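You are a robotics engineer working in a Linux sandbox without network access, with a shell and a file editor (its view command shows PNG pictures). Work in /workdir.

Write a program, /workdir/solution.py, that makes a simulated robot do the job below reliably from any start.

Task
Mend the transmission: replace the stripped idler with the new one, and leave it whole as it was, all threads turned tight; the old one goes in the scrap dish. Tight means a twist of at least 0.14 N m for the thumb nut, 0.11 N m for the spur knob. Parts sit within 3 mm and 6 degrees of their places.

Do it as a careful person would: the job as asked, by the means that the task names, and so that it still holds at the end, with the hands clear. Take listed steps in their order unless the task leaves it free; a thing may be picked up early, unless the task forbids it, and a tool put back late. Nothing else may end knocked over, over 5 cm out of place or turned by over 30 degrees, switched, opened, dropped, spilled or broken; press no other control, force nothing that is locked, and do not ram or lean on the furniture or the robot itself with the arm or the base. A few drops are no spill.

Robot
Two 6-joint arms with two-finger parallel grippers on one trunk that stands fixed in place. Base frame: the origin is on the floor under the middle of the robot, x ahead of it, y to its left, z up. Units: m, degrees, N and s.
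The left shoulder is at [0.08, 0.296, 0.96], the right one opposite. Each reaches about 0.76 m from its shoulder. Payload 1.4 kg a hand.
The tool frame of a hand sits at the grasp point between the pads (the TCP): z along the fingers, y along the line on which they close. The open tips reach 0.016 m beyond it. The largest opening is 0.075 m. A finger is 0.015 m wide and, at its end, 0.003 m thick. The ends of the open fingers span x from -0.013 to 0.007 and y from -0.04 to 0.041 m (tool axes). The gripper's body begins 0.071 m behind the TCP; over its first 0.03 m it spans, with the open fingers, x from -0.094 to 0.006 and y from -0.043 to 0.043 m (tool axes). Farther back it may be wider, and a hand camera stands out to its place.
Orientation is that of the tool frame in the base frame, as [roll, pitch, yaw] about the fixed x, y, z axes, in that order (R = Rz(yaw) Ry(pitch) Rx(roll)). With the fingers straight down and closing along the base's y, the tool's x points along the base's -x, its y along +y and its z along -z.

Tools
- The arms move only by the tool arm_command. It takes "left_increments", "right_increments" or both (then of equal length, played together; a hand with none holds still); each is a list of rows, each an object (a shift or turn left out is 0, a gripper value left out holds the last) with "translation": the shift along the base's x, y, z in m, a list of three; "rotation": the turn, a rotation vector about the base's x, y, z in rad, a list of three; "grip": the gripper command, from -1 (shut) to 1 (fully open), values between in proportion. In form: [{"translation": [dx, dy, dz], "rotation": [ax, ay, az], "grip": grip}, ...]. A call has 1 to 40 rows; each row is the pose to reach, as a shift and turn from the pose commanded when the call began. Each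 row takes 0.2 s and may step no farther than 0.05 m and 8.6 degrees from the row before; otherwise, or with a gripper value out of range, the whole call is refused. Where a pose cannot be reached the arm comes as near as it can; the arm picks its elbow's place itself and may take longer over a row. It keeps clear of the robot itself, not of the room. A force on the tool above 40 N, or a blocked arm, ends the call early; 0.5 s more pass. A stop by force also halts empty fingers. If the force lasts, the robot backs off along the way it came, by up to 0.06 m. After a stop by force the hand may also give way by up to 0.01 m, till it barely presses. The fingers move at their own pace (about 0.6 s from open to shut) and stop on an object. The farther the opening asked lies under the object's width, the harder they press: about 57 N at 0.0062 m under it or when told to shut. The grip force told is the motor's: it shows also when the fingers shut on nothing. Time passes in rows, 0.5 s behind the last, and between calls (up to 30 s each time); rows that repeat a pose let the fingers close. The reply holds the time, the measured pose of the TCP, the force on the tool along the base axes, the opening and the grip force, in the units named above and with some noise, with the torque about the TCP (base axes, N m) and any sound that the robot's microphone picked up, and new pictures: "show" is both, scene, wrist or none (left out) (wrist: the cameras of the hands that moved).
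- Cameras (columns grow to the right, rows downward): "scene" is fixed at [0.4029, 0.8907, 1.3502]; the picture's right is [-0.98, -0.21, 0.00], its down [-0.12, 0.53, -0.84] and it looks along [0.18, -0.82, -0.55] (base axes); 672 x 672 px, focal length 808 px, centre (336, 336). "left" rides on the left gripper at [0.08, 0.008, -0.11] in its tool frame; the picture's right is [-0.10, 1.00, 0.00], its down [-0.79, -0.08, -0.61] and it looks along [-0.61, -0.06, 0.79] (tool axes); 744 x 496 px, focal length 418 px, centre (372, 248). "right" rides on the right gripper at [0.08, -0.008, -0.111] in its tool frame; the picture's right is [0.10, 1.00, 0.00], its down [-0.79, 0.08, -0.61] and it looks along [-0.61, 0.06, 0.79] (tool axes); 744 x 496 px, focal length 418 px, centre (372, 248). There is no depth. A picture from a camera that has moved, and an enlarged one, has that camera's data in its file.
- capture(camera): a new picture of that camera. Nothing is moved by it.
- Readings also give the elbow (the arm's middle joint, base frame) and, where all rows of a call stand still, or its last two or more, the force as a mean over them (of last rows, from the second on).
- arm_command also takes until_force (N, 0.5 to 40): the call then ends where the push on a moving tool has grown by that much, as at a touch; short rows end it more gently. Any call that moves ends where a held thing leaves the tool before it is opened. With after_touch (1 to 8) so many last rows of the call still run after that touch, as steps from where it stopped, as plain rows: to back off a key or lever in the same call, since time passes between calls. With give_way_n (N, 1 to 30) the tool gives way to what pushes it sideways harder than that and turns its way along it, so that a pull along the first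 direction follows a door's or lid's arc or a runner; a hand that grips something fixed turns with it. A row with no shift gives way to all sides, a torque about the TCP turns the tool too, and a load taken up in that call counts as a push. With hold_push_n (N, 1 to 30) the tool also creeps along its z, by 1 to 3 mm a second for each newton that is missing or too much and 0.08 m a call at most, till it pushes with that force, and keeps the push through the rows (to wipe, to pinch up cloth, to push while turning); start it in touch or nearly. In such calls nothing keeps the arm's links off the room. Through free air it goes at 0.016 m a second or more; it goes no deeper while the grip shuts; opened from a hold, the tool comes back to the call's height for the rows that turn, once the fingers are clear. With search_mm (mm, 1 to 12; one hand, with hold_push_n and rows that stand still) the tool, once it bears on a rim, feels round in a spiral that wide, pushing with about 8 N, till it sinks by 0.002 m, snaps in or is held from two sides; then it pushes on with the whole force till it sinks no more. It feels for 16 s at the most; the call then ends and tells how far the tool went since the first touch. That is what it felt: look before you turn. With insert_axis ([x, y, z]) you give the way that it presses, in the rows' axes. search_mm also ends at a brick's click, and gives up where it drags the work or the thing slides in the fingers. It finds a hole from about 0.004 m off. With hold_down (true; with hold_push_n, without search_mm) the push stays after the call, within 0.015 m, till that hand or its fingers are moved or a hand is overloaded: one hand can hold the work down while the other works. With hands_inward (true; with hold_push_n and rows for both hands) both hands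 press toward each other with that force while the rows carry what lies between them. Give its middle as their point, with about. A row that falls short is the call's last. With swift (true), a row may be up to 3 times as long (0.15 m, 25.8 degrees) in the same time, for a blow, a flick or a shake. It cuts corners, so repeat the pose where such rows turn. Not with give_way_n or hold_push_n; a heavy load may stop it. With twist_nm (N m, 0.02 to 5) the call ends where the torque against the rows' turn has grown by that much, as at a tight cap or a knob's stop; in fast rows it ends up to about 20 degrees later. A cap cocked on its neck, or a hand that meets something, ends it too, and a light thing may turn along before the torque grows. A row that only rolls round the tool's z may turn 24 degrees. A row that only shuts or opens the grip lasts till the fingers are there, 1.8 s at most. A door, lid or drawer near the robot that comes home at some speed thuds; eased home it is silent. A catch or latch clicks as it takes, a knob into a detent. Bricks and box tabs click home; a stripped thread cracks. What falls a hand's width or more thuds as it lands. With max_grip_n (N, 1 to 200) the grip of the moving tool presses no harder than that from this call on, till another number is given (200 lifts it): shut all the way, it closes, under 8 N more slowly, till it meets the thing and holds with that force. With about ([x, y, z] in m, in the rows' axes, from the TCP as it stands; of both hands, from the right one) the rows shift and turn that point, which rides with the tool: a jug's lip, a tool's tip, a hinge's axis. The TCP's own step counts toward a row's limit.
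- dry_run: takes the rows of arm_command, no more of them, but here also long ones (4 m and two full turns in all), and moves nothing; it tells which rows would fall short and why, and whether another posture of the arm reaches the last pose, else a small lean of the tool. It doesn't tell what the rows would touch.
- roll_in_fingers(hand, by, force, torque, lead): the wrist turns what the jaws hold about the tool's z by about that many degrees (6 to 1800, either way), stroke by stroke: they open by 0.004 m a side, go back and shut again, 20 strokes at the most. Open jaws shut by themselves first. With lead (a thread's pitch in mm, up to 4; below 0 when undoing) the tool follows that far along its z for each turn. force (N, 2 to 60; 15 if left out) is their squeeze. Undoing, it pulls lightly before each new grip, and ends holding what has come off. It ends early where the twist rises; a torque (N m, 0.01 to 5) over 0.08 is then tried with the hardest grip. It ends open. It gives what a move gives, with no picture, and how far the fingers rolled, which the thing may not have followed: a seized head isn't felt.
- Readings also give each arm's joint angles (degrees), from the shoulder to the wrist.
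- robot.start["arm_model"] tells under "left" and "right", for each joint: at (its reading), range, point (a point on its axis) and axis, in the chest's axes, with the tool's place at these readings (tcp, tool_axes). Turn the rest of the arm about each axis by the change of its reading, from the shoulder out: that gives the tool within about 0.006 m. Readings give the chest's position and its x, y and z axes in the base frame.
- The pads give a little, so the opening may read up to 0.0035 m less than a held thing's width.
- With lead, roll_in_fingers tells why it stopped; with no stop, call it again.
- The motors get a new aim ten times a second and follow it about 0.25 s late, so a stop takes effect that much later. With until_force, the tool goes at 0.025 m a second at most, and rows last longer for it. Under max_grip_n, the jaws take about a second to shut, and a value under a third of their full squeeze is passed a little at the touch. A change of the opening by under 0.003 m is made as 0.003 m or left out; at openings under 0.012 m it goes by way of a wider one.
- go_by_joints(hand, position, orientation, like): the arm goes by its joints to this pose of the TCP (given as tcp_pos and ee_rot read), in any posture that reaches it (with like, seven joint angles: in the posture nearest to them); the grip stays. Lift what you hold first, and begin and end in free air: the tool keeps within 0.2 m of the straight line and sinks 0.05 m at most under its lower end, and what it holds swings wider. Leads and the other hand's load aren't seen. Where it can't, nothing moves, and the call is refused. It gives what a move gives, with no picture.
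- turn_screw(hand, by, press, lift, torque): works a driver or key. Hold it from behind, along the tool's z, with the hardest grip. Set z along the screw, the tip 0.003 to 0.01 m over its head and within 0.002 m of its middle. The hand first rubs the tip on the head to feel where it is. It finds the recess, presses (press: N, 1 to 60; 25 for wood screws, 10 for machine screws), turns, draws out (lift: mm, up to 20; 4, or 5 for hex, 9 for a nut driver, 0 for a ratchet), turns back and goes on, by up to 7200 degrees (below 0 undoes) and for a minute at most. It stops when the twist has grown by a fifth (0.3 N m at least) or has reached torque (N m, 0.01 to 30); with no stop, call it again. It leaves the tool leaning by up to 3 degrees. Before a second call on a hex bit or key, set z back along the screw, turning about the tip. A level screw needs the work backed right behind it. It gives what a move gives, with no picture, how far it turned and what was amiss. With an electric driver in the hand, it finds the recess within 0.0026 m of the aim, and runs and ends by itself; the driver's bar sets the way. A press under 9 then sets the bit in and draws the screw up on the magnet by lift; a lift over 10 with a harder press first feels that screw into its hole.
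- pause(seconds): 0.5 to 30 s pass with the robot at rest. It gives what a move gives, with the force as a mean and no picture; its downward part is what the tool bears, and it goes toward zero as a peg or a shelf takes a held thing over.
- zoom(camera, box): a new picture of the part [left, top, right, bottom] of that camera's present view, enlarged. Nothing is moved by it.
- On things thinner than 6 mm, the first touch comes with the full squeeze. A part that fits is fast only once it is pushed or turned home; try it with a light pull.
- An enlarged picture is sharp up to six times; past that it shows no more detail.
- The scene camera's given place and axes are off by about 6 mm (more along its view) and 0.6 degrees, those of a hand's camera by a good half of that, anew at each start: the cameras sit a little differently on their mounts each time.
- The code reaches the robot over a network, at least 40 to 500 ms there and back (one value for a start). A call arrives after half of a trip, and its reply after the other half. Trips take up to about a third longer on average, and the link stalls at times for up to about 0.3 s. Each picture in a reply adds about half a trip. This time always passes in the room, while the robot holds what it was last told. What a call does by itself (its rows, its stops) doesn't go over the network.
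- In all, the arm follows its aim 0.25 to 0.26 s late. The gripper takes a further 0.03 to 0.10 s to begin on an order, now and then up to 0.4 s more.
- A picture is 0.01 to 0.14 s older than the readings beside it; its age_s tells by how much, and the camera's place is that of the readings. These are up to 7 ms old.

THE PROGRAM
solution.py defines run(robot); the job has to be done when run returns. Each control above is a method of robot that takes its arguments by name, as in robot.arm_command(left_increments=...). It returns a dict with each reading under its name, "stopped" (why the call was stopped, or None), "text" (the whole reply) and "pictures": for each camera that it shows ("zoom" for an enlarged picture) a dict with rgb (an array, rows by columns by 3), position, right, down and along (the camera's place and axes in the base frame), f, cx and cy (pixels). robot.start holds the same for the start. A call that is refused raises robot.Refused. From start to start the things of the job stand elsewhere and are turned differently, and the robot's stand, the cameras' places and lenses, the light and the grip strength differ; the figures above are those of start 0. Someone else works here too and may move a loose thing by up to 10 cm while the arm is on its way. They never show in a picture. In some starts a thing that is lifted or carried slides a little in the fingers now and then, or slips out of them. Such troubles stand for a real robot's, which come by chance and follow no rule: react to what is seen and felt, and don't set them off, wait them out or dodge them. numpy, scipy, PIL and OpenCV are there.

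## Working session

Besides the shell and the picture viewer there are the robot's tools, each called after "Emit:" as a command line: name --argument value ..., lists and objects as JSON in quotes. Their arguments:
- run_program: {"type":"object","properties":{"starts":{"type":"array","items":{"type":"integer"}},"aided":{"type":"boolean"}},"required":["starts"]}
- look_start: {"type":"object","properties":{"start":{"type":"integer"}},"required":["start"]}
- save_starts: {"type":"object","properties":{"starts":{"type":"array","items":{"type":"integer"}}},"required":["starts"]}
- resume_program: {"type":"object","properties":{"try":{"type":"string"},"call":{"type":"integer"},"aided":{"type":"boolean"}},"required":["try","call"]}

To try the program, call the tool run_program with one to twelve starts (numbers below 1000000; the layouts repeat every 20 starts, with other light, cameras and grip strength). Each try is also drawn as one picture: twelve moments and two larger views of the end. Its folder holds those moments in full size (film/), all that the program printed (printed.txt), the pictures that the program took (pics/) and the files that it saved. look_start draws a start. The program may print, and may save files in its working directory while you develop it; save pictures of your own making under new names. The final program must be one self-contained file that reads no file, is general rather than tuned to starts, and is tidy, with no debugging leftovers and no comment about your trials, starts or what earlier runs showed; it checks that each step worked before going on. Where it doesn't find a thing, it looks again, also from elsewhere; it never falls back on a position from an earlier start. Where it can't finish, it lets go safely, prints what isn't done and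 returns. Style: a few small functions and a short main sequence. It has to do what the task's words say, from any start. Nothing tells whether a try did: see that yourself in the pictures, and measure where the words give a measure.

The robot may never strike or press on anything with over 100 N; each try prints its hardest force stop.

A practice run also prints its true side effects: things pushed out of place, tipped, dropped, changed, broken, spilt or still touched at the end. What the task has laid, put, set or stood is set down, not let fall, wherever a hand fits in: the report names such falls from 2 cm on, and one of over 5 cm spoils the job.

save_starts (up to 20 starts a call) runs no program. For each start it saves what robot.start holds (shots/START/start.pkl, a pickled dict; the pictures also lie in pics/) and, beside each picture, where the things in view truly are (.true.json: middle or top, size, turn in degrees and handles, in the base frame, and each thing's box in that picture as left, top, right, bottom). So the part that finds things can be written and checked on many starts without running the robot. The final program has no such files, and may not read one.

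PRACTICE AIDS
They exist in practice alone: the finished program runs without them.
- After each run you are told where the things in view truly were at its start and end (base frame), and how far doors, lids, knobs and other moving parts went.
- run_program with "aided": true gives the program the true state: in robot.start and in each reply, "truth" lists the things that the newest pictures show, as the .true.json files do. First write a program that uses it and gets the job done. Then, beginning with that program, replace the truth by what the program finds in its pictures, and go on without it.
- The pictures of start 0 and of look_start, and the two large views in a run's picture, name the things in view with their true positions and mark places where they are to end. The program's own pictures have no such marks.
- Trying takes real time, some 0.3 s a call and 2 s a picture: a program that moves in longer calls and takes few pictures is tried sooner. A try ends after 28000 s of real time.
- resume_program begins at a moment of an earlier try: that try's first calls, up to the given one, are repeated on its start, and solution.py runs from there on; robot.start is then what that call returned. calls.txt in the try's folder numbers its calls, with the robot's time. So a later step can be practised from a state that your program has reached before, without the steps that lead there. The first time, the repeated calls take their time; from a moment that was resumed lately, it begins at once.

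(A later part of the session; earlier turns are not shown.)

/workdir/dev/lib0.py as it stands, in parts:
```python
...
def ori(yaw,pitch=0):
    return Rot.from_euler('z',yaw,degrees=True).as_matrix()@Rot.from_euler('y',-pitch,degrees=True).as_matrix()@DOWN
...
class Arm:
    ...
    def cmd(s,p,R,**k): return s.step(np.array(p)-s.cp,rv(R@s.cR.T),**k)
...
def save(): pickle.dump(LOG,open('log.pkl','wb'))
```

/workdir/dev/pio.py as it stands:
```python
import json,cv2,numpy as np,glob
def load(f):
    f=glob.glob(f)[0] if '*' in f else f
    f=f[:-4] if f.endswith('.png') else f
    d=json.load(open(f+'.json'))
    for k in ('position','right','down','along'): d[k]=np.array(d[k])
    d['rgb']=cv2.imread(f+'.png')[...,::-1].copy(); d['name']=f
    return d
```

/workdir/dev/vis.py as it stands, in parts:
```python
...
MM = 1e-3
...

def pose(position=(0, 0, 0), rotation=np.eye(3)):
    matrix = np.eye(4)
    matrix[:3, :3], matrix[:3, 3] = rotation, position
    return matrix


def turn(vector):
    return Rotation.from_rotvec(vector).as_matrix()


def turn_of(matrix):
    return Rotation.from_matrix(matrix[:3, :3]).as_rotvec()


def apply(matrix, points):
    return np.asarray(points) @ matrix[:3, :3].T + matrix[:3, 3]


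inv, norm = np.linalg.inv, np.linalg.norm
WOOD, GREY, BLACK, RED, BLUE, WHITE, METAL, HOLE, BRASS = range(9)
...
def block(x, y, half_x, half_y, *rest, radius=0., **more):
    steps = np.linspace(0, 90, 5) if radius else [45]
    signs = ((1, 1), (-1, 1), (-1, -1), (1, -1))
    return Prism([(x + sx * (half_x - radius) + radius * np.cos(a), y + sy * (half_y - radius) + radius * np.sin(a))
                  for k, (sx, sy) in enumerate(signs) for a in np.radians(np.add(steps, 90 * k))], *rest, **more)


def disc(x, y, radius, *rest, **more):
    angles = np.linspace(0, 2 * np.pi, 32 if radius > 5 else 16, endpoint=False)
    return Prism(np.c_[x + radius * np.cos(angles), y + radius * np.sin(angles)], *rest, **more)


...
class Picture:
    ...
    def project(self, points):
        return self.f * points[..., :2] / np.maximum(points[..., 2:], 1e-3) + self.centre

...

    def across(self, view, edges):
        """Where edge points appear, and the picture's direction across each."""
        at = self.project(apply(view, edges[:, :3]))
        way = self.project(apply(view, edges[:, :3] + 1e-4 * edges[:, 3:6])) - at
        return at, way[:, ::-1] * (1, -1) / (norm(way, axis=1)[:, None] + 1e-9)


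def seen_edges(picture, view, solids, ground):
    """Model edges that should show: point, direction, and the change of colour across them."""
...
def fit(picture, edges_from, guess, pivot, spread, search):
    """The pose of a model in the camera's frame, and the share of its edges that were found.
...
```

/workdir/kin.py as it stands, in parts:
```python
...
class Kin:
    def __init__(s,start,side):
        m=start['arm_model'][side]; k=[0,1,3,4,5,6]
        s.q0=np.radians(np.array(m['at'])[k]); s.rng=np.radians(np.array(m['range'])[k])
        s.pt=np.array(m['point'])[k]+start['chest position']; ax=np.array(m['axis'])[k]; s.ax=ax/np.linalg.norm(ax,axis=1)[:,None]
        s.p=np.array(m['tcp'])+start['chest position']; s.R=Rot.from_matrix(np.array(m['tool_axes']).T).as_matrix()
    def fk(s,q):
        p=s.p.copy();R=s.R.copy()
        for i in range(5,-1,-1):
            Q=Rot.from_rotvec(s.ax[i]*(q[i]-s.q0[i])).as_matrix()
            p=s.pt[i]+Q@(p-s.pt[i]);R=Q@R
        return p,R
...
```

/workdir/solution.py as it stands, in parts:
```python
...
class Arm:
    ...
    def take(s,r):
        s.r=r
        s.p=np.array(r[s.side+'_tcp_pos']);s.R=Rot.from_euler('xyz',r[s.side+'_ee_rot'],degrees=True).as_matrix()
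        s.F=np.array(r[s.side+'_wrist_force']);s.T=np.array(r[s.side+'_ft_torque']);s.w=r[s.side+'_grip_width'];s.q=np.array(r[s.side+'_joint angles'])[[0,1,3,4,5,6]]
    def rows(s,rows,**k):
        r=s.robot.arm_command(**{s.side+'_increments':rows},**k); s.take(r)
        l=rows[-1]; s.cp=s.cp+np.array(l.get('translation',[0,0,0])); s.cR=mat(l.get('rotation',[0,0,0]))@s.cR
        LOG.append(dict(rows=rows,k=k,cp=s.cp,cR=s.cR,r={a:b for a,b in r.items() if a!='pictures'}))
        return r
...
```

```bash
cd /workdir; cat >> dev/vis.py <<'EOF'


# A finger's contour as its camera sees it, in mm in the tool's axes, y counted from the pad.
FINGER = np.array([(-31, 0, -18.8), (-24.5, 0, -8.5), (-19, 0, .3), (-9.5, 0, 11.6), (-5, 0, 15.8), (5, 0, 16),
                   (5, 3.1, 16), (5, 7.5, -9), (5, 13.8, -25.6), (5, 20.4, -42)]) * MM


def finger_edges(width):
    rows = []
    for side in (-1, 1):
        line = (FINGER + Y * width / 2) * (1, side, 1)
        for a, b in zip(line, line[1:]):
            count = int(norm(b - a) / (0.8 * MM))
            rows += [[*(a + (b - a) * (i + .5) / count), *(side * (b - a) / norm(b - a)), 1, 0, 0] for i in range(count)]
    return np.array(rows)
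EOF
cat > dev/fing.py <<'EOF'
import sys; sys.path.insert(0,'dev'); sys.path.insert(0,'.')
from pio import *; from vis import *; import pickle
np.set_printoptions(precision=2,suppress=True,linewidth=160)
def toolpose(r,side): return pose(r[side+'_tcp_pos'],Rotation.from_euler('xyz',r[side+'_ee_rot'],degrees=True).as_matrix())
for side in ('left','right'):
    out=[]
    for s in range(20):
        d=pickle.load(open(f'shots/{s}/start.pkl','rb'))
        p=Picture(d['pictures'][side]); C=inv(toolpose(d,side))@p.pose
        e=finger_edges(d[side+'_grip_width'])
        v,q=fit(p,lambda v:e,inv(C),np.array([0,0,.01]),(.004,.01),20)
        D=C@v; out.append([q,*(apply(D,[0,0,.01])-[0,0,.01])*1e3,*np.degrees(turn_of(D))])
    out=np.array(out); print(out[:20]); k=out[:,0]>.6; print(side,out[k].mean(0),out[k].std(0))
EOF
python3 dev/fing.py
```

```text
[[ 1.   -6.26  0.74  3.57 -0.05 -0.5  -0.05]
 [ 0.98  4.09  3.01 -3.77  0.05 -0.46 -0.  ]
 [ 0.98 -3.7  -0.63  4.55 -0.07 -0.22 -0.03]
 [ 0.98 -1.86  2.62  2.71 -0.27 -0.38  0.11]
 [ 1.   -5.9  -2.31  1.69  0.12 -0.4  -0.12]
 [ 0.98 -2.29 -0.13  0.88 -0.03 -0.4  -0.04]
 [ 0.91  3.48 -2.19 -5.49 -0.14 -0.48  0.13]
 [ 0.99 -0.39  1.39  0.81 -0.04 -0.4   0.01]
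 [ 0.5   5.95 -0.09  3.81 -0.03  0.04  0.06]
 [ 1.    0.04 -1.25 -2.04  0.22 -0.37 -0.21]
 [ 0.99  3.1  -3.63  1.67 -0.05 -0.44  0.04]
 [ 0.96 -1.93  2.36  2.06  0.01 -0.45 -0.07]
 [ 0.99 -2.46  1.2   1.01 -0.15 -0.35  0.  ]
 [ 0.97 -0.1   0.7   0.44 -0.06 -0.31 -0.02]
 [ 0.94 -3.62  1.    0.94  0.14 -0.32 -0.11]
 [ 0.88  1.72  2.5   4.5   0.04 -0.57 -0.06]
 [ 0.99 -0.54 -2.15  4.21 -0.32 -0.36  0.17]
 [ 0.98  2.02  1.98  1.72 -0.16 -0.51  0.08]
 [ 0.91 -0.6   2.6   3.34 -0.02 -0.39 -0.05]
 [ 0.98 -3.54  0.6   2.74 -0.11 -0.35 -0.04]]
left [ 0.97 -0.99  0.44  1.34 -0.05 -0.4  -0.01] [0.03 2.9  1.93 2.6  0.13 0.08 0.09]
[[ 0.98  1.39  2.1  -2.87  0.08 -0.35 -0.08]
 [ 0.89 -0.05  1.99  2.87 -0.19 -0.39  0.13]
 [ 0.91  1.61  4.37  1.09 -0.16 -0.22  0.12]
 [ 0.93  3.31 -1.7  -2.15 -0.12 -0.47  0.07]
 [ 0.96  3.6  -6.02 -2.09  0.19 -0.3  -0.04]
 [ 1.    0.28 -2.02 -2.68 -0.16 -0.44  0.18]
 [ 0.92  0.33 -2.08 -1.56  0.01 -0.4   0.01]
 [ 0.97 -2.96 -2.2  -3.22  0.23 -0.36 -0.12]
 [ 0.95  5.62 -1.96 -3.5   0.18 -0.32 -0.04]
 [ 0.92  1.44  2.69 -4.61 -0.03 -0.52  0.01]
 [ 0.87 -4.41  3.72  6.65 -0.22 -0.28  0.19]
 [ 0.94 -0.87 -0.    0.86 -0.05 -0.35  0.12]
 [ 0.96  3.68 -4.82 -5.34  0.22 -0.52 -0.08]
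 [ 0.93 -3.07 -0.75  3.75  0.22 -0.34 -0.05]
 [ 0.98 -0.79 -2.04 -2.65 -0.09 -0.44  0.14]
 [ 0.98  4.93 -4.31 -7.93  0.16 -0.22  0.  ]
 [ 0.96  3.87 -1.4  -4.38 -0.25 -0.33  0.25]
 [ 0.98 -1.54  1.98  4.75  0.07 -0.15 -0.09]
 [ 0.98  3.43  4.17 -0.88  0.07 -0.31 -0.05]
 [ 1.   -3.32 -1.95 -2.64  0.13 -0.32  0.02]]
right [ 0.95  0.82 -0.51 -1.33  0.01 -0.35  0.04] [0.03 2.88 2.94 3.55 0.16 0.1  0.11]
```

```bash
cd /workdir; cat > dev/e4.py <<'EOF'
def run(robot):
    T={t['name']:t for t in robot.start['truth']}
    c=np.array(T['transmission cover']['centre'])
    B=Arm(robot,'right'); B.cmd([0.25,-0.25,1.0],ori(0,0))
    A=Arm(robot,'left')
    A.cmd(c+(-0.06,0,0.12),ori(0,20),hold=2,show='wrist')
    P=[]
    for y in (0.07,-0.07):
        for yaw in (10,-25,-60,-90,-60,-25,10): P.append(((0,y,0.075),yaw,25))
    for off in [(0.02,0,0),(0,0,0),(-0.02,0,0),(0,0,0),(0,0.02,0),(0,0,0),(0,-0.02,0),(0,0,0),(0,0,0.02),(0,0,0)]:
        P.append((np.array(off)+(-0.02,0,0.075),-20,25))
    P+=[((-0.1,0,0.05),0,25),((-0.1,0.08,0.05),-20,10),((-0.1,-0.08,0.05),20,20),((-0.05,0,0.1),-30,40)]
    for off,yaw,pitch in P:
        A.cmd(c+off,ori(yaw,pitch),show='wrist',hold=2)
    save()
EOF
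cat dev/lib0.py dev/e4.py > solution.py; cat > dev/model.py <<'EOF'
from vis import *
SIGNS = ((1, 1), (-1, 1), (-1, -1), (1, -1))
BASE = [block(0, -2, 45.7, 103.7, 0, 7.5, GREY, WOOD), block(0, -5, 39.5, 26.6, 9, 15.8, RED),
        block(0, -5, 27.2, 52.7, 9.3, 45.1, BLACK, radius=6.5), block(0, 0, 9.7, 79.6, 9.3, 46, BLACK),
        *(disc(35 * a, 93 * b - 2, 1.5, 10.7, 10.8, HOLE) for a, b in SIGNS)]
for a in (1,-1): BASE+=[disc(0,70*a,9.73,50.3,61,METAL),disc(0,70*a,3.07,61,61.02,HOLE)]
BASE+=[disc(0,30,23,49,55,BLUE,sharp=False),disc(0,30,9,55,63,BLUE),disc(0,30,11.56,64.2,75.4,RED)]
def mask_fingers(p,view,width):
    for side in (-1,1):
        pts=(np.vstack([FINGER,[(-.06,0,-.06),(.005,.024,-.06)]])+Y*width/2)*(1,side,1)
        hull=cv2.convexHull(np.round(p.project(apply(view,pts))).astype(np.int32))
        cv2.fillConvexPoly(p.free,hull,0); cv2.polylines(p.free,[hull],True,0,10)
EOF
```

```text
(no output)
```

Emit:
run_program --starts '[11,7]' --aided true

```text
start 11: the program ran to its end; ended at 60 s after 30 calls; force stops 0; side effects: none; picture: runs/006_start11/film.png
truly, at the start (base frame, m): idler middle [0.611, -0.005, 0.749], turned -132.0 degrees; transmission cover middle [0.56, 0.152, 0.775], turned -90.0 degrees; spur gear middle [0.56, 0.182, 0.796], turned -90.0 degrees; thumb nut middle [0.56, 0.222, 0.793], turned -90.0 degrees; thumb nut middle [0.56, 0.082, 0.793], turned -90.0 degrees; spur knob middle [0.56, 0.182, 0.81], turned -90.0 degrees; gear scrap top [0.501, -0.125, 0.744], turned -103.0 degrees; scrap dish middle [0.501, -0.125, 0.752], turned -103.0 degrees
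truly, at the end (base frame, m): idler middle [0.611, -0.005, 0.749], turned -132.0 degrees; transmission cover middle [0.56, 0.152, 0.775], turned -90.0 degrees; spur gear middle [0.56, 0.182, 0.796], turned -90.0 degrees; thumb nut middle [0.56, 0.222, 0.793], turned -90.0 degrees; thumb nut middle [0.56, 0.082, 0.793], turned -90.0 degrees; spur knob middle [0.56, 0.182, 0.81], turned -90.0 degrees; gear scrap top [0.501, -0.125, 0.744], turned -103.0 degrees; scrap dish middle [0.501, -0.125, 0.752], turned -103.0 degrees; leaflet middle [0.846, 0.229, 0.873], turned -73.0 degrees

start 7: the program ran to its end; ended at 55 s after 30 calls; force stops 0; side effects: none; picture: runs/006_start7/film.png
truly, at the start (base frame, m): idler middle [0.324, -0.003, 0.749], turned 34.0 degrees; transmission cover middle [0.36, 0.152, 0.775], turned -90.0 degrees; spur gear middle [0.36, 0.182, 0.796], turned -90.0 degrees; thumb nut middle [0.36, 0.222, 0.793], turned -90.0 degrees; thumb nut middle [0.36, 0.082, 0.793], turned -90.0 degrees; spur knob middle [0.36, 0.182, 0.81], turned -90.0 degrees; gear scrap top [0.462, -0.045, 0.744], turned -99.0 degrees; scrap dish middle [0.462, -0.045, 0.752], turned -99.0 degrees; leaflet middle [0.639, 0.17, 0.873], turned -87.0 degrees
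truly, at the end (base frame, m): idler middle [0.324, -0.003, 0.749], turned 34.0 degrees; transmission cover middle [0.36, 0.152, 0.775], turned -90.0 degrees; spur gear middle [0.36, 0.182, 0.796], turned -90.0 degrees; thumb nut middle [0.36, 0.222, 0.793], turned -90.0 degrees; thumb nut middle [0.36, 0.082, 0.793], turned -90.0 degrees; spur knob middle [0.36, 0.182, 0.81], turned -90.0 degrees; gear scrap top [0.462, -0.045, 0.744], turned -99.0 degrees; scrap dish middle [0.462, -0.045, 0.752], turned -99.0 degrees; leaflet middle [0.639, 0.17, 0.873], turned -87.0 degrees
```

```bash
cd /workdir; cat > dev/armerr.py <<'EOF'
import sys; sys.path.insert(0,'dev'); sys.path.insert(0,'.')
from pio import *; from vis import *; from model import *; import pickle
from kin import Kin
np.set_printoptions(precision=1,suppress=True,linewidth=160)
def toolpose(r,side): return pose(r[side+'_tcp_pos'],Rotation.from_euler('xyz',r[side+'_ee_rot'],degrees=True).as_matrix())
def jac(K,q):
    p,R=K.fk(q);J=[]
    for i in range(6):
        d=q.copy();d[i]+=1e-5;p2,R2=K.fk(d);J.append(np.r_[p2-p,turn_of(R2@R.T)]/1e-5)
    return np.array(J).T
for run,s,c in (('006_start11',11,(0.56,0.152)),('006_start7',7,(0.36,0.152))):
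    L=[l for l in pickle.load(open(f'runs/{run}/log.pkl','rb')) if l['k'].get('show')]
    F=sorted(glob.glob(f'runs/{run}/pics/*_left.png'))[1:]
    K=Kin(pickle.load(open(f'shots/{s}/start.pkl','rb')),'left')
    G=pose((*c,.74)); D=None; E=np.eye(4); Js=[];es=[];qs=[]
    for l,f in zip(L,F):
        p=Picture(load(f)); T=toolpose(l['r'],'left'); C=inv(T)@p.pose
        if D is None:
            e=finger_edges(.075); v,q=fit(p,lambda v:e,inv(C),np.array([0,0,.01]),(.004,.002),20); D=C@v; print('finger',q,D[:3,3]*1e3)
        tv=inv(C)@D; mask_fingers(p,tv,.075)
        g=inv(p.pose)@G
        v,q=fit(p,lambda v:seen_edges(p,v,BASE,WOOD),g,np.array([0,0,.04]),(.01,.05),64)
        Tt=G@inv(v)@tv
        e=np.r_[Tt[:3,3]-T[:3,3],turn_of(Tt@inv(T))]
        jq=np.radians(np.array(l['r']['left_joint angles'])[[0,1,3,4,5,6]])
        Js.append(jac(K,jq));es.append(e);qs.append((q,jq,(T[:3,3]-l['cp'])*1e3))
    Js=np.array(Js);es=np.array(es);W=np.array([1e3]*3+[200]*3)
    A=np.concatenate([Js,np.tile(np.eye(6)[:,:3],(len(Js),1,1))],2)
    x=np.linalg.lstsq(np.vstack([(A*W[:,None]).reshape(-1,9),np.diag([1]*6+[1e3]*3)]),np.r_[(es*W).ravel(),np.zeros(9)],rcond=None)[0]
    print('offsets',np.degrees(x[:6]),x[6:]*1e3)
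    U=[1e3]*3+[57.3]*3
    for e,a,(q,jq,ce) in zip(es,A,qs): print(round(q,2),e*U,'res',(e-a@x)*U,'dq',np.degrees(np.linalg.solve(a[:,:6],e)),'trk',ce)
EOF
python3 dev/armerr.py
```

```text
finger 0.9788732394366197 [-1.6  2.2  2.5]
offsets [ 0.4 -1.4  2.2 -2.7  0.6 -2.9] [-3.8 -0.3  0.7]
0.97 [-1.  -1.3  3.9  0.9 -1.8 -2.8] res [ 1.  -0.7  1.4  0.   0.2  0.2] dq [ 0.7 -1.9  2.4 -2.3  0.7 -2.5] trk [-0.9  1.1  2. ]
0.96 [-2.5 -2.   4.2  1.1 -1.8 -3. ] res [-0.4 -1.3  0.2 -0.3  0.  -0.2] dq [ 0.6 -2.5  3.8 -3.3  0.3 -2.8] trk [-1.8 -0.6  1.3]
0.97 [-0.9 -1.1  4.3  1.2 -2.7 -2.9] res [-0.2 -0.4  0.4 -0.1 -0.2 -0.2] dq [ 0.5 -2.6  4.  -3.6  0.5 -2.9] trk [ 0.6 -0.9  1.3]
0.98 [ 1.1 -1.3  3.6  0.8 -3.3 -2.8] res [ 0.1  0.4  0.3 -0.2 -0.3  0. ] dq [ 0.4 -2.9  4.6 -4.   0.5 -2.8] trk [ 0.3 -1.4  1.3]
0.96 [ 1.9 -2.7  2.   0.  -3.8 -2.9] res [-1.   0.2 -0.8 -0.4 -0.6  0.1] dq [ 0.4 -4.6  8.3 -6.3  0.3 -2.8] trk [ 0.3 -0.6  1.7]
0.99 [ 1.3  0.7  3.2  0.8 -3.4 -2.6] res [ 0.2  2.3 -0.  -0.2 -0.3  0.2] dq [ 0.2 -2.9  4.8 -4.1  0.4 -2.8] trk [-0.4  0.7 -4.3]
0.98 [-0.6  0.6  4.5  1.2 -2.7 -2.7] res [ 0.2  1.3  0.6 -0.1 -0.2  0.1] dq [ 0.3 -2.6  4.  -3.5  0.5 -2.8] trk [-1.3  1.  -4.3]
0.96 [-2.1  0.1  4.3  1.1 -1.8 -2.7] res [ 0.   0.7  0.3 -0.3  0.   0. ] dq [ 0.4 -2.4  3.7 -3.2  0.3 -2.8] trk [0.5 0.8 1. ]
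0.98 [-3.2 -2.5  2.9  0.9 -1.6 -2.9] res [-1.9 -0.3 -1.8  0.   0.2 -0.1] dq [ 0.8 -2.9  5.2 -4.   0.7 -2.6] trk [-1.1 -0.1  3.2]
0.93 [-2.1 -3.2  3.3  1.2 -2.5 -2.6] res [-1.7 -1.1 -1.4  0.4 -0.1  0.2] dq [ 1.  -2.7  4.7 -3.8  1.3 -2.3] trk [-0.6 -0.2 -2.6]
0.97 [-0.1 -3.   2.9  0.5 -3.2 -2.9] res [-1.4  0.  -1.5  0.1 -0.2 -0. ] dq [ 0.7 -3.4  6.2 -4.9  0.8 -2.7] trk [ 0.  -0.8  0.5]
0.98 [14.2 -9.  19.9 -1.5 -6.9 -2.7] res [10.1 -4.  15.8 -1.3 -3.7  0.2] dq [  0.6 -23.2  42.9 -25.7   0.7  -2.4] trk [-4.7  1.3 -1.8]
0.93 [-16.3   6.7 -16.5   1.8   0.1  -2.6] res [-17.4   9.6 -20.8   1.4   3.2   0.2] dq [ 0.4 -4.1 11.  -5.5  0.8 -2.7] trk [-3.4  2.  -2.8]
0.95 [-1.2 -0.5  3.4  1.1 -2.3 -2.5] res [-0.7  1.4 -1.2  0.3  0.1  0.3] dq [ 0.6 -2.5  4.3 -3.4  1.  -2.5] trk [-3.   1.4 -4.3]
0.96 [-2.4 -1.5  2.8  0.9 -1.6 -2.7] res [-1.1  0.7 -1.9  0.1  0.2  0.1] dq [ 0.6 -2.7  4.7 -3.7  0.7 -2.6] trk [-1.5  1.1  1. ]
0.96 [-1.7 -1.5  4.   1.2 -2.5 -2.8] res [-0.7 -0.3 -0.3  0.1 -0.1 -0. ] dq [ 0.7 -2.5  4.1 -3.5  0.8 -2.7] trk [-3.4  1.5 -4.4]
0.97 [-0.9  0.2  4.2  1.1 -2.6 -2.7] res [ 0.7  1.   0.4  0.  -0.2  0.1] dq [ 0.5 -2.4  3.6 -3.3  0.8 -2.7] trk [-3.7  2.9 -3.8]
0.98 [-1.  -0.2  4.3  1.1 -2.5 -2.7] res [ 1.   0.4  0.7  0.  -0.1  0. ] dq [ 0.6 -2.2  3.1 -3.   0.7 -2.7] trk [-2.9  1.2 -3.8]
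0.95 [-1.8 -2.2  4.4  1.2 -2.6 -2.9] res [-0.1 -1.4  0.5  0.1 -0.2 -0.1] dq [ 0.8 -2.4  3.6 -3.3  0.8 -2.7] trk [-3.1  0.3  2.8]
0.96 [-1.4 -1.5  4.4  1.2 -2.5 -2.9] res [ 0.2 -0.7  0.6  0.  -0.1 -0.1] dq [ 0.7 -2.3  3.5 -3.2  0.7 -2.7] trk [-2.   1.1 -2.6]
0.96 [-1.  -0.2  4.5  1.2 -2.6 -2.6] res [ 0.6  0.7  0.6  0.  -0.2  0.1] dq [ 0.5 -2.4  3.6 -3.3  0.8 -2.7] trk [-0.5  1.   2.7]
0.95 [-1.  -0.5  4.4  1.1 -2.4 -2.7] res [0.5 0.5 0.4 0.  0.  0.1] dq [ 0.6 -2.2  3.3 -3.   0.7 -2.7] trk [-2.1  1.4  0.6]
0.96 [-1.6 -2.   4.2  1.1 -2.5 -2.9] res [-0.1 -1.1  0.4  0.1 -0.1 -0.1] dq [ 0.8 -2.3  3.5 -3.2  0.8 -2.7] trk [-3.7 -0.3 -5.8]
0.96 [-1.8 -2.2  4.4  1.2 -2.5 -2.8] res [-0.3 -1.3  0.7  0.1 -0.1 -0.1] dq [ 0.8 -2.4  3.5 -3.1  0.9 -2.6] trk [-3.1 -0.3 -4.2]
0.97 [-1.7 -1.8  4.8  1.2 -2.6 -2.8] res [-0.  -1.   0.9  0.1 -0.2 -0.1] dq [ 0.8 -2.4  3.6 -3.3  0.8 -2.7] trk [-2.2 -1.1  5.3]
0.98 [-1.  -1.1  5.3  1.1 -1.5 -2.6] res [ 2.8 -1.4  2.3  0.1  0.5  0.2] dq [ 0.7 -1.5  1.3 -1.3  0.7 -2.4] trk [-1.9  0.3 -1.8]
0.98 [ 0.8 -2.   3.2  0.7 -2.2 -3. ] res [ 2.5 -2.1  1.7  0.  -0.   0.1] dq [ 0.8 -1.8  2.3 -2.4  0.7 -2.4] trk [-1.3  0.8 -0. ]
0.96 [-1.7 -2.5  2.5  0.5 -1.3 -2.9] res [ 1.9 -1.6 -0.4  0.   0.3  0.1] dq [ 0.7 -1.3  1.8 -2.1  0.5 -2.5] trk [-2.5 -0.2  0.8]
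0.96 [-2.2 -0.8  7.   1.7 -2.8 -2.1] res [ 1.3 -0.7  2.8  0.2  0.1  0.2] dq [ 0.8 -2.1  2.2 -1.9  1.1 -2.6] trk [-2.7  0.7 -4.4]
finger 0.9577464788732394 [-0.4  1.4  0.8]
offsets [ 0.2 -0.1  0.1  0.7  1.4  0.4] [ 1.4 -0.8  0.2]
0.98 [ 0.7  3.4  0.   1.4 -0.1  0.8] res [0.4 0.  0.1 0.  0.  0.1] dq [ 0.1  0.4 -0.5  0.8  1.4  0.5] trk [-0.3  0.9 -1.2]
0.95 [-1.2  0.8  0.2  1.1  0.2  0.5] res [-0.4 -2.1  0.3 -0.1 -0.  -0.2] dq [ 0.6  0.2 -0.4  0.9  1.3  0.6] trk [-1.5 -1.9  1.9]
0.98 [-1.   1.6 -0.4  1.1  0.4  0.6] res [ 0.1 -1.1  0.3 -0.1 -0.  -0.1] dq [ 0.4  0.2 -0.4  0.8  1.3  0.5] trk [-1.9 -0.2 -1.5]
0.99 [-1.4  1.8 -0.3  1.3  0.6  0.6] res [ 0.1 -0.8  0.5 -0.1 -0.1 -0. ] dq [ 0.4  0.1 -0.3  0.8  1.4  0.6] trk [ 0.3 -0.9  0.2]
0.97 [-1.2  2.4 -0.1  1.4  0.5  0.4] res [ 0.6 -0.4  0.4 -0.1 -0.2  0.1] dq [ 0.3  0.1 -0.3  0.6  1.3  0.6] trk [-0.2  0.   0. ]
0.99 [-1.   3.3 -0.4  1.2  0.6  0.8] res [ 0.5  0.6  0.3 -0.1  0.   0.2] dq [ 0.1  0.2 -0.4  0.9  1.3  0.6] trk [-0.5 -0.1 -0.5]
0.97 [-1.   2.7 -0.5  1.1  0.5  0.9] res [ 0.1  0.   0.1 -0.2  0.   0.1] dq [ 0.2  0.2 -0.3  0.8  1.3  0.6] trk [-0.8 -0.2 -0.8]
0.96 [-0.6  2.2 -0.   1.1  0.3  0.8] res [ 0.2 -0.6  0.1 -0.2 -0.   0.1] dq [ 0.3  0.2 -0.3  0.8  1.3  0.6] trk [-0.5  0.8 -0.7]
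0.98 [ 0.7  4.   0.1  1.4 -0.3  0.7] res [-0.   0.6 -0.2  0.1  0.   0.1] dq [ 0.1  0.2 -0.3  0.9  1.4  0.4] trk [-2.8  2.3 -1.2]
0.97 [-0.7  3.1 -0.7  1.5 -0.2  0.8] res [-1.1 -0.1 -0.4  0.2 -0.1 -0. ] dq [ 0.4  0.2 -0.2  0.8  1.6  0.5] trk [-0.8  0.1 -2. ]
0.98 [-0.3  3.7 -1.   1.4 -0.1  0.6] res [-0.4  0.5 -0.3  0.  -0.1 -0.1] dq [ 0.1  0.1 -0.1  0.7  1.4  0.2] trk [ 0.8 -0.5  0.4]
1.0 [-0.3  3.9 -0.9  1.6 -0.   0.5] res [-0.2  0.5 -0.2  0.1 -0.1  0. ] dq [ 0.2  0.1 -0.2  0.7  1.5  0.4] trk [0.2 0.5 0.3]
0.98 [ 0.5  5.  -1.3  1.3  0.   0.8] res [ 0.3  1.8 -0.6 -0.  -0.   0.1] dq [-0.1  0.1 -0.1  0.7  1.3  0.2] trk [-0.9  1.5 -2. ]
0.95 [ 0.1  4.2 -0.9  1.4 -0.1  0.9] res [-0.3  1.  -0.6  0.1  0.   0.1] dq [ 0.1  0.2 -0.2  0.8  1.5  0.4] trk [-0.4  1.4 -0.9]
0.97 [ 0.7  4.  -0.2  1.4 -0.2  0.7] res [-0.   0.7 -0.5  0.1  0.1  0.1] dq [ 0.   0.3 -0.4  0.9  1.4  0.4] trk [-1.   0.8  0.4]
0.95 [-1.2  2.3 -0.3  1.4  0.   0.7] res [-0.9 -0.8  0.1  0.1 -0.1 -0.1] dq [ 0.5  0.1 -0.2  0.8  1.6  0.5] trk [-0.8  0.4 -1.7]
0.97 [-0.   3.5 -0.1  1.3  0.   0.9] res [ 0.1  0.4  0.3  0.  -0.1  0.2] dq [ 0.1  0.2 -0.3  0.8  1.5  0.5] trk [ 0.5  0.4 -1.6]
0.98 [ 0.2  3.9 -0.4  1.3  0.   0.9] res [ 0.1  0.7  0.   0.  -0.   0.2] dq [ 0.1  0.2 -0.3  0.8  1.4  0.4] trk [-0.2  0.5 -1.2]
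0.97 [-0.6  2.5 -0.4  1.4 -0.1  0.7] res [-0.5 -0.6  0.   0.1 -0.2 -0.1] dq [ 0.4  0.1 -0.2  0.7  1.6  0.5] trk [-1.5  0.3 -0.4]
0.96 [-0.7  2.3 -0.5  1.3  0.1  0.7] res [-0.3 -0.8 -0.1  0.  -0.1 -0.1] dq [ 0.4  0.2 -0.3  0.7  1.5  0.5] trk [-0.1 -0.2 -2.6]
0.96 [-0.2  3.6 -0.3  1.3 -0.   0.9] res [-0.1  0.4  0.1  0.  -0.1  0.1] dq [ 0.1  0.1 -0.2  0.7  1.4  0.5] trk [-0.8  0.6  0.5]
0.97 [ 0.1  3.8 -0.4  1.3  0.   1. ] res [-0.   0.6  0.   0.1 -0.   0.2] dq [ 0.1  0.2 -0.3  0.9  1.5  0.5] trk [-0.7  0.7  0.2]
0.97 [-0.8  2.6 -0.4  1.4 -0.   0.7] res [-0.7 -0.6 -0.   0.1 -0.1 -0.1] dq [ 0.4  0.1 -0.2  0.8  1.6  0.5] trk [-1.3 -0.1 -2. ]
0.96 [-0.8  2.3 -0.5  1.3 -0.1  0.7] res [-0.7 -0.8 -0.1  0.1 -0.1 -0.1] dq [ 0.4  0.2 -0.2  0.7  1.6  0.6] trk [-1.3  0.2 -3. ]
0.97 [-0.4  2.6 -0.1  1.3 -0.   0.8] res [-0.3 -0.6  0.3  0.1 -0.1 -0. ] dq [ 0.4  0.1 -0.3  0.8  1.5  0.5] trk [-0.2  0.   1.3]
0.99 [2.4 4.  0.9 1.3 0.1 0.6] res [ 1.4  0.4  0.8  0.   0.4 -0. ] dq [-0.4  0.5 -0.9  1.3  0.9 -0.1] trk [ 2.2 -0.4  0.5]
0.99 [1.1 2.2 0.7 1.4 0.2 0.3] res [ 1.9 -0.9  0.4 -0.1 -0.1 -0.2] dq [ 0.3  0.5 -0.7  0.8  1.3  0.4] trk [ 0.2  0.2 -1.1]
0.97 [ 4.   4.5  0.1  1.4 -0.4  0.5] res [ 2.1  1.  -0.3  0.1  0.2  0.1] dq [-0.4  0.5 -0.7  1.   1.2 -0.1] trk [-0.5 -0.7 -0.2]
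0.97 [-0.1  3.4 -1.9  1.1  0.3  0.9] res [-0.5  0.2 -0.6  0.1  0.1 -0.2] dq [ 0.1  0.4 -0.2  0.7  1.2  0.3] trk [-1.3 -0.2 -1.3]
```

```bash
cd /workdir; cat > dev/arm.py <<'EOF'


# ---------------------------------------------------------------- the arm

GRASP = np.array([-0.5, 0, 10.5]) * MM  # the middle of the pads' ends, in the tool's axes
OPEN = 0.075


def hand_at(point, yaw, lean):
    """The tool's pose with its pads on a point, its fingers leaning forward about their closing line."""
    axes = turn(Z * np.radians(yaw)) @ turn(Y * np.radians(180 - lean))
    return pose(point - axes @ GRASP, axes)


def shifted(matrix, by):
    return pose(by) @ matrix


def turned(matrix, about, degrees):
    return pose(about, turn(Z * np.radians(degrees))) @ pose(-about) @ matrix


def gap(start, end):
    return np.r_[end[:3, 3] - start[:3, 3], turn_of(end @ inv(start))]


def moved(matrix, by):
    return pose(matrix[:3, 3] + by[:3], turn(by[3:]) @ matrix[:3, :3])


class Arm:
    """One arm, with what its camera has shown of the joints' errors. Poses are true ones, not readings."""

    def __init__(self, robot, side):
        self.robot, self.side = robot, side
        model, chest = robot.start['arm_model'][side], np.array(robot.start['chest position'])
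        self.joints = [i for i, axis in enumerate(model['axis']) if any(axis)]
        self.rest, self.limits = (np.radians(model[key])[self.joints] for key in ('at', 'range'))
        self.points, self.axes = np.array(model['point'])[self.joints] + chest, np.array(model['axis'])[self.joints]
        self.rest_pose = pose(model['tcp'] + chest, Rotation.from_matrix(np.transpose(model['tool_axes'])).as_matrix())
        self.errors, self.box = np.zeros(6), None
        self.doubt = np.diag(np.r_[np.full(6, 0.03), 0.05, 0.05, 0.02, 0.1] ** 2)
        self.mount = np.eye(4)
        self.held = None
        self.note(robot.start)
        self.command = self.read
        self.lens = inv(self.read) @ Picture(robot.start['pictures'][side]).pose

    def note(self, reply):
        self.reply = reply
        read = {key[len(self.side) + 1:]: value for key, value in reply.items() if key.startswith(self.side)}
        self.read = pose(read['tcp_pos'], Rotation.from_euler('xyz', read['ee_rot'], degrees=True).as_matrix())
        self.angles = np.radians(read['joint angles'])[self.joints]
        self.width, self.squeeze = read['grip_width'], read['grasp_force']
        self.force, self.torque = np.array(read['wrist_force']), np.array(read['ft_torque'])

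    def forward(self, angles):
        """The tool's pose at these joint angles, and how it moves with each."""
        chain, points, axes = np.eye(4), [], []
        for point, axis, angle in zip(self.points, self.axes, angles - self.rest):
            points.append(apply(chain, point))
            axes.append(chain[:3, :3] @ axis)
            chain = chain @ pose(point, turn(axis * angle)) @ pose(-point)
        tool = chain @ self.rest_pose
        return tool, np.c_[np.cross(axes, tool[:3, 3] - points), axes].T

    def solve(self, target):
        """Joint angles for a pose, and whether they reach it with a bent elbow and room at each joint."""
        angles, scale = self.angles.copy(), np.repeat([1, 0.2], 3)
        for _ in range(30):
            tool, rate = self.forward(angles)
            miss, rate = gap(tool, target) * scale, rate * scale[:, None]
            if norm(miss) < 1e-5:
                break
            step = np.linalg.solve(rate.T @ rate + 1e-4 * np.eye(6), rate.T @ miss)
            angles = np.clip(angles + step / max(1, 2 * abs(step).max()), *self.limits.T)
        room = np.minimum(angles - self.limits[:, 0], self.limits[:, 1] - angles)
        return angles, norm(miss) < 1e-3 and room.min() > np.radians(8) and angles[2] > np.radians(42)

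    @property
    def tool(self):
        return self.forward(self.angles + self.errors)[0] @ inv(self.forward(self.angles)[0]) @ self.read

    def order(self, target):
        """The pose to command so that the tool truly gets to the target."""
        angles = self.solve(target)[0]
        return self.forward(angles - self.errors)[0] @ inv(self.forward(angles)[0]) @ target

    def play(self, steps, speed=1., **options):
        """Runs through steps, each a pose to command or an opening of the jaws."""
        rows, last = [], self.command
        for step in steps:
            if np.ndim(step):
                way = gap(last, step)
                count = int(max(norm(way[:3]) / 0.04, norm(way[3:]) / 0.145) / speed) + 1
                rows += [(moved(last, way * (i + 1) / count), {}) for i in range(count)]
                last = step
            else:
                rows.append((last, {'grip': 2 * step / OPEN - 1}))
        for first in range(0, len(rows), 40):
            batch = [(gap(self.command, at), more) for at, more in rows[first:first + 40]]
            increments = [{'translation': way[:3].tolist(), 'rotation': way[3:].tolist(), **more} for way, more in batch]
            self.note(self.robot.arm_command(**{self.side + '_increments': increments}, **options))
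            self.command = self.read if self.reply['stopped'] else moved(self.command, batch[-1][0])
            if self.reply['stopped']:
                break

    def go(self, *steps, **options):
        self.play([self.order(step) if np.ndim(step) else step for step in steps], **options)

    def settle(self, target, within=MM, tries=6):
        """Nudges the command until the pads are at their place despite sag and friction."""
        for _ in range(tries):
            miss = apply(target, GRASP) - apply(self.tool, GRASP)
            if norm(miss) < within:
                break
            self.play([shifted(self.command, 0.8 * miss)])

    def look(self, around=None, radius=None):
        """A picture from the hand's camera, enlarged around a point if one is given, with the fingers masked."""
        shot = self.robot.capture(camera=self.side) if around is None else self.zoom(around, radius)
        picture = Picture(next(iter(shot['pictures'].values())))
        picture.pose = self.tool @ self.lens
        for side in (-1, 1):
            picture.hide(apply(inv(self.lens), (np.vstack([FINGER, FINGER_ROOT]) + Y * self.width / 2) * (1, side, 1)))
        return picture

    def zoom(self, around, radius):
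        whole = Picture(self.robot.start['pictures'][self.side])
        point, size = apply(inv(self.tool @ self.lens), around), np.array(whole.free.shape[::-1])
        half = size * np.clip(whole.f * radius / point[2] / size[1], 1 / 12, 1 / 2)
        middle = np.clip(whole.project(point), half, size - half)
        return self.robot.zoom(camera=self.side, box=np.round(np.r_[middle - half, middle + half]).astype(int).tolist())

    def find_fingers(self):
        """Learns from the open fingers where the camera truly sits on the hand."""
        picture = self.look(apply(self.tool, GRASP), 0.04)
        picture.free[:] = 1
        view, share = fit(picture, lambda view: finger_edges(self.width), inv(self.lens), GRASP, (4 * MM, 0.001), 50)
        if share > 0.7:
            self.lens = inv(view)
        return share > 0.7

    def learn(self, view):
        """Updates the joints' errors and the gearbox's pose from its pose in the camera's frame."""
        tool = self.tool
        miss = gap(tool, self.box @ inv(self.lens @ view))
        rate = np.zeros((6, 10))
        rate[:, :6] = self.forward(self.angles + self.errors)[1]
        rate[:3, 6:9], rate[:, 9] = -np.eye(3), -np.r_[np.cross(Z, (tool - self.box)[:3, 3]), Z]
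        doubt = self.doubt + np.diag(np.r_[np.full(6, 0.003), np.zeros(4)] ** 2)
        gain = doubt @ rate.T @ inv(rate @ doubt @ rate.T + np.diag(np.repeat([0.2 * MM, 0.002], 3) ** 2))
        step, self.doubt = gain @ miss, doubt - gain @ rate @ doubt
        self.errors, self.box = self.errors + step[:6], moved(self.box, np.r_[step[6:9], Z * step[9]])

    def sight(self, solids, rough=False):
        """Looks at the gearbox and learns from it where the hand truly is."""
        picture = self.look()
        guess = inv(picture.pose) @ self.box
        view, share = fit(picture, lambda view: seen_edges(picture, view, solids, WOOD), guess, 0.04 * Z,
                          (0.02, 0.06) if rough else (3 * MM, 0.015), 80 if rough else 16)
        trace('sight', picture=picture, guess=guess, view=view, share=share, solids=solids)
        if share > 0.6:
            self.learn(view)
        return share > 0.6
EOF
python3 - <<'EOF'
s=open('/workdir/dev/vis.py').read()
s=s.replace('''    def across(self''','''    def hide(self, points):
        hull = cv2.convexHull(np.round(self.project(points).clip(-1e4, 1e4)).astype(np.int32))
        cv2.fillConvexPoly(self.free, hull, 0)
        cv2.polylines(self.free, [hull], True, 0, int(4 + self.f / 100))

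    def across(self''')
s=s.replace('''(5, 20.4, -42)]) * MM
''','''(5, 20.4, -42)]) * MM
FINGER_ROOT = np.array([(-60, 0, -60), (5, 24, -60)]) * MM
''')
open('/workdir/dev/vis.py','w').write(s)
EOF
cat > dev/trace.py <<'EOF'

# ---- development aids
import pickle
np.set_printoptions(precision=1,suppress=True,linewidth=200)
TR=[]; NCALL=[0]
def trace(kind,**k):
    if 'picture' in k:
        p=k.pop('picture'); k['png']=cv2.imencode('.png',p.rgb[...,::-1])[1]; k['free']=cv2.imencode('.png',p.free)[1]; k['cam']=(p.f,p.centre,p.pose)
    if 'solids' in k: k['solids']=[dict(s.__dict__) for s in k['solids']]
    k['kind']=kind;k['call']=NCALL[0];TR.append(k)
    if 'view' in k and 'guess' in k:
        c=k.get('pivot',0.04*Z)
        R=k['cam'][2][:3,:3]
        print(f"[{NCALL[0]}] #{len(TR)-1} {kind} share {k['share']:.2f} d",R@(apply(k['view'],c)-apply(k['guess'],c))*1e3,np.degrees(R@turn_of(k['view']@inv(k['guess']))))
class Spy:
    def __init__(s,r): s.r=r; s.start=r.start; s.Refused=r.Refused; s.log=[]
    def __getattr__(s,n):
        f=getattr(s.r,n)
        def g(**k):
            o=f(**k); NCALL[0]+=1
            s.log.append((NCALL[0],n,k,{a:b for a,b in o.items() if a not in('pictures',)}))
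            if o.get('stopped'): print(f'[{NCALL[0]}] STOPPED',o['stopped'])
            for l in o['text'].split('\n'):
                if n!='zoom' and not l.startswith(('t:','left','right','chest')): print(f'[{NCALL[0]}] text:',l[:300])
            return o
        return g
def say(A,tag,ref=None):
    g=apply(A.tool,GRASP); c=gap(A.command,A.read)
    rel=apply(inv(A.box),g) if ref is None else g-ref
    print(f'[{NCALL[0]}] {tag} t{A.reply["t"]:.0f} pads',rel*1e3,'lag',c[:3]*1e3,np.degrees(c[3:]),'F',A.force,'T',A.torque*100,f'w {A.width*1e3:.1f} sq {A.squeeze}')
def truth(A,*names):
    print('   truth',[(t['name'][-6:],t['centre'],t['yaw'],t['tilt']) for t in A.reply.get('truth',[]) if 'centre' in t and any(n in t['name'] for n in names)])
def dev(main):
    def run(robot):
        s=Spy(robot)
        try: main(s)
        finally: pickle.dump((TR,s.log),open('trace.pkl','wb'))
    return run
EOF
cat > dev/parts0.py <<'EOF'

SIGNS = ((1, 1), (-1, 1), (-1, -1), (1, -1))
PLATE = [block(0, -2, 45.7, 103.7, 0, 7.5, GREY, WOOD), block(0, -5, 39.5, 26.6, 9, 15.8, RED),
        *(disc(35 * a, 93 * b - 2, 1.5, 10.7, 10.8, HOLE) for a, b in SIGNS)]
CLOSED = PLATE+[block(0, -5, 27.2, 52.7, 9.3, 45.1, BLACK, radius=6.5), block(0, 0, 9.7, 79.6, 9.3, 46, BLACK)]
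NUTS=[[disc(0,70*a,9.73,50.3,61,METAL),disc(0,70*a,3.07,61,61.02,HOLE)] for a in (1,-1)]
SPUR=[disc(0,30,23,49,55,BLUE,sharp=False),disc(0,30,9,55,63,BLUE)]
KNOB=[disc(0,30,11.56,64.2,75.4,RED)]
WHOLE=CLOSED+NUTS[0]+NUTS[1]+SPUR+KNOB
def begin(robot):
    T={t['name']:t for t in robot.start['truth']}
    c=np.array(T['transmission cover']['centre']); c[2]=0.74
    B=Arm(robot,'right'); B.go(hand_at(np.array([0.27,-0.28,0.98]),0,0))
    A=Arm(robot,'left'); A.box=pose(c)
    A.go(hand_at(c+[-0.04,0,0.17],0,10))
    print('fingers',A.find_fingers(),A.lens[:3,3]*1e3)
    A.go(hand_at(c+[-0.05,0,0.11],-20,20)); A.sight(WHOLE,True)
    A.go(hand_at(c+[0,0.03,0.11],-70,25)); A.sight(WHOLE,True)
    return A,B
EOF
cat > dev/e5.py <<'EOF'
@dev
def run(robot):
    A,B=begin(robot)
    P=lambda *v: apply(A.box,np.array(v)*MM)
    y0,y1=-70,20
    A.go(hand_at(P(0,30,95),y0,20),0.036); A.sight(WHOLE); A.settle(hand_at(P(0,30,95),y0,20)); say(A,'above')
    A.go(hand_at(P(0,30,71),y0,20)); say(A,'down'); A.settle(hand_at(P(0,30,71),y0,20)); A.sight(WHOLE); say(A,'at'); A.settle(hand_at(P(0,30,71),y0,20))
    robot.zoom(camera='scene',box=[200,200,500,500])
    z=71
    for k in range(16):
        say(A,'open')
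        A.go(0.,max_grip_n=25,show='wrist' if k<2 else 'none'); say(A,'shut')
        c=P(0,30,z)
        if k==0:
            for a in (2,4,6,9,12,16,20,30):
                A.go(hand_at(c,y0+a,20)); say(A,f' a{a}')
        A.go(*[hand_at(c,a,20) for a in np.linspace(y0+(30 if k==0 else 0),y1,12)[1:]],show='wrist'); say(A,'turned'); truth(A,'knob','spur')
        before=A.tool[2,3]
        A.go(hand_at(c+[0,0,0.014],y1,20)); say(A,'pulled')
        if A.tool[2,3]-before>0.006: break
        z+=0.25
        c=P(0,30,z)
        A.go(hand_at(c,y1,20),0.034,*[hand_at(c,a,20) for a in np.linspace(y1,y0,12)[1:]])
        A.settle(hand_at(c,y0,20))
    A.go(hand_at(c+[0,0,0.04],y1,20),show='both');truth(A,'knob','spur')
    A.look(P(0,30,90),0.03)
EOF
cat > mk.sh <<'EOF'
#!/bin/sh
cd /workdir/dev; cat "$@" > ../solution.py; python3 -m py_compile ../solution.py
EOF
chmod +x mk.sh; ./mk.sh vis.py arm.py trace.py parts0.py e5.py
```

```text
(no output)
```

Emit:
run_program --starts '[18]' --aided true

```text
start 18: the program ran to its end; ended at 245 s after 131 calls; force stops 0; side effects: none; picture: runs/007_start18/film.png
truly, at the start (base frame, m): idler middle [0.467, -0.032, 0.749], turned -162.0 degrees; transmission cover middle [0.46, 0.202, 0.775], turned -90.0 degrees; spur gear middle [0.46, 0.232, 0.796], turned -90.0 degrees; thumb nut middle [0.46, 0.272, 0.793], turned -90.0 degrees; thumb nut middle [0.46, 0.132, 0.793], turned -90.0 degrees; spur knob middle [0.46, 0.232, 0.81], turned -90.0 degrees; gear scrap top [0.306, 0.076, 0.744], turned 54.0 degrees; scrap dish middle [0.306, 0.076, 0.752], turned 54.0 degrees
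truly, at the end (base frame, m): idler middle [0.467, -0.032, 0.749], turned -162.0 degrees; transmission cover middle [0.46, 0.202, 0.775], turned -90.0 degrees; spur gear middle [0.46, 0.232, 0.796], turned -90.0 degrees; thumb nut middle [0.46, 0.272, 0.793], turned -90.0 degrees; thumb nut middle [0.46, 0.132, 0.793], turned -90.0 degrees; spur knob middle [0.46, 0.232, 0.814], turned -85.0 degrees; gear scrap top [0.306, 0.076, 0.744], turned 54.0 degrees; scrap dish middle [0.306, 0.076, 0.752], turned 54.0 degrees; leaflet middle [0.751, 0.159, 0.873], turned -103.0 degrees
 74.4] lag [ 1.5 -0.8  2.4] [-0.  -0.3 -0.2] F [ 1.9 -0.4  0.9] T [1. 7. 5.] w 33.4 sq 0.1
[103] shut t189 pads [ 1.  30.7 73.3] lag [ 2.2 -0.3  1.3] [ 0.  -0.4 -0.2] F [-4.3 -0.5  2.1] T [12. 14.  7.] w 22.4 sq 20.1
[104] turned t192 pads [ 1.9 32.1 73.7] lag [ 1.8  2.1 -0.3] [ 0.  -0.5 -0.2] F [-1.3  0.9  0.4] T [-3.  8. -5.] w 22.4 sq 20.5
   truth [('r gear', [0.46, 0.232, 0.796], -90.0, 0), ('r knob', [0.46, 0.232, 0.814], 5.0, 0)]
[105] pulled t194 pads [ 1.4 32.1 74.6] lag [  1.3   2.1 -13.4] [-0.  -0.3 -0.2] F [ -0.8   2.  -11.3] T [ -5.   3. -11.] w 22.4 sq 21.1
[109] open t201 pads [ 0.6 29.7 73.6] lag [ 2.1 -1.5  2.8] [ 0.2 -0.1 -0.2] F [ 2.7 -0.4  0.7] T [ 0.  7. -3.] w 33.4 sq 0.2
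[110] shut t203 pads [ 0.8 30.  72.7] lag [ 2.2 -1.2  1.8] [ 0.  -0.4 -0.3] F [2.6 0.1 1.8] T [ 8. 21. -2.] w 22.4 sq 20.7
[111] turned t206 pads [ 2.3 32.3 73.4] lag [ 2.3  2.3 -0.9] [ 0.1 -0.3 -0.2] F [ 5.8 -0.3 -2.8] T [-6.  9. -9.] w 22.4 sq 21.0
   truth [('r gear', [0.46, 0.232, 0.796], -90.0, 0), ('r knob', [0.46, 0.232, 0.814], 95.0, 0)]
[112] pulled t207 pads [ 1.8 32.  73.7] lag [  1.7   2.  -14.6] [ 0.1 -0.3 -0.2] F [ -0.4   1.9 -11.4] T [-9.  1. -7.] w 22.4 sq 20.9
[115] open t213 pads [ 0.2 29.8 75.1] lag [ 1.5 -1.2  3.3] [ 0.3 -0.1 -0.1] F [ 0.  -0.4  0.7] T [2. 3. 1.] w 33.4 sq 0.2
[116] shut t215 pads [ 0.5 31.1 73.4] lag [1.7 0.1 1.5] [ 0.2 -0.3 -0.2] F [-0.4 -0.9  2.8] T [13.  8.  7.] w 22.4 sq 26.7
[117] turned t218 pads [ 1.4 31.8 73.8] lag [ 1.4  1.8 -0.7] [ 0.2 -0.3 -0.2] F [-1.   1.3 -2. ] T [-2. 11. -5.] w 22.4 sq 26.1
   truth [('r gear', [0.46, 0.232, 0.796], -90.0, 0), ('r knob', [0.46, 0.232, 0.814], -175.0, 0)]
[118] pulled t220 pads [ 1.2 31.7 74.7] lag [  1.1   1.7 -13.8] [ 0.2 -0.2 -0.2] F [ -1.1   2.2 -11.5] T [ 3.  1. -8.] w 22.4 sq 25.6
[121] open t226 pads [ 0.1 30.1 74.2] lag [ 2.  -0.   1.7] [ 0.1 -0.1  0. ] F [-0.3  0.4  1.2] T [6. 4. 2.] w 34.6 sq 0.0
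[122] shut t228 pads [ 0.7 29.3 73.1] lag [ 2.5 -0.8  0.5] [ 0.2 -0.4 -0.3] F [ 0.3 -0.8 -0.1] T [ 2. -2.  8.] w 22.4 sq 26.7
[123] turned t231 pads [ 1.7 32.1 72.8] lag [ 1.7  2.  -2. ] [ 0.2 -0.2  0.2] F [-2.2  1.8 -1. ] T [-23. -17.  -6.] w 22.4 sq 25.9
   truth [('r gear', [0.46, 0.232, 0.796], -90.0, 0), ('r knob', [0.46, 0.232, 0.814], -85.0, 0)]
[124] pulled t232 pads [ 1.4 32.  73.9] lag [  1.3   1.9 -14.9] [ 0.2 -0.1  0.2] F [ -0.5   1.8 -11.3] T [-9. -4. -7.] w 22.4 sq 25.9
   truth [('r gear', [0.46, 0.232, 0.796], -90.0, 0), ('r knob', [0.46, 0.232, 0.814], -85.0, 0)]
```

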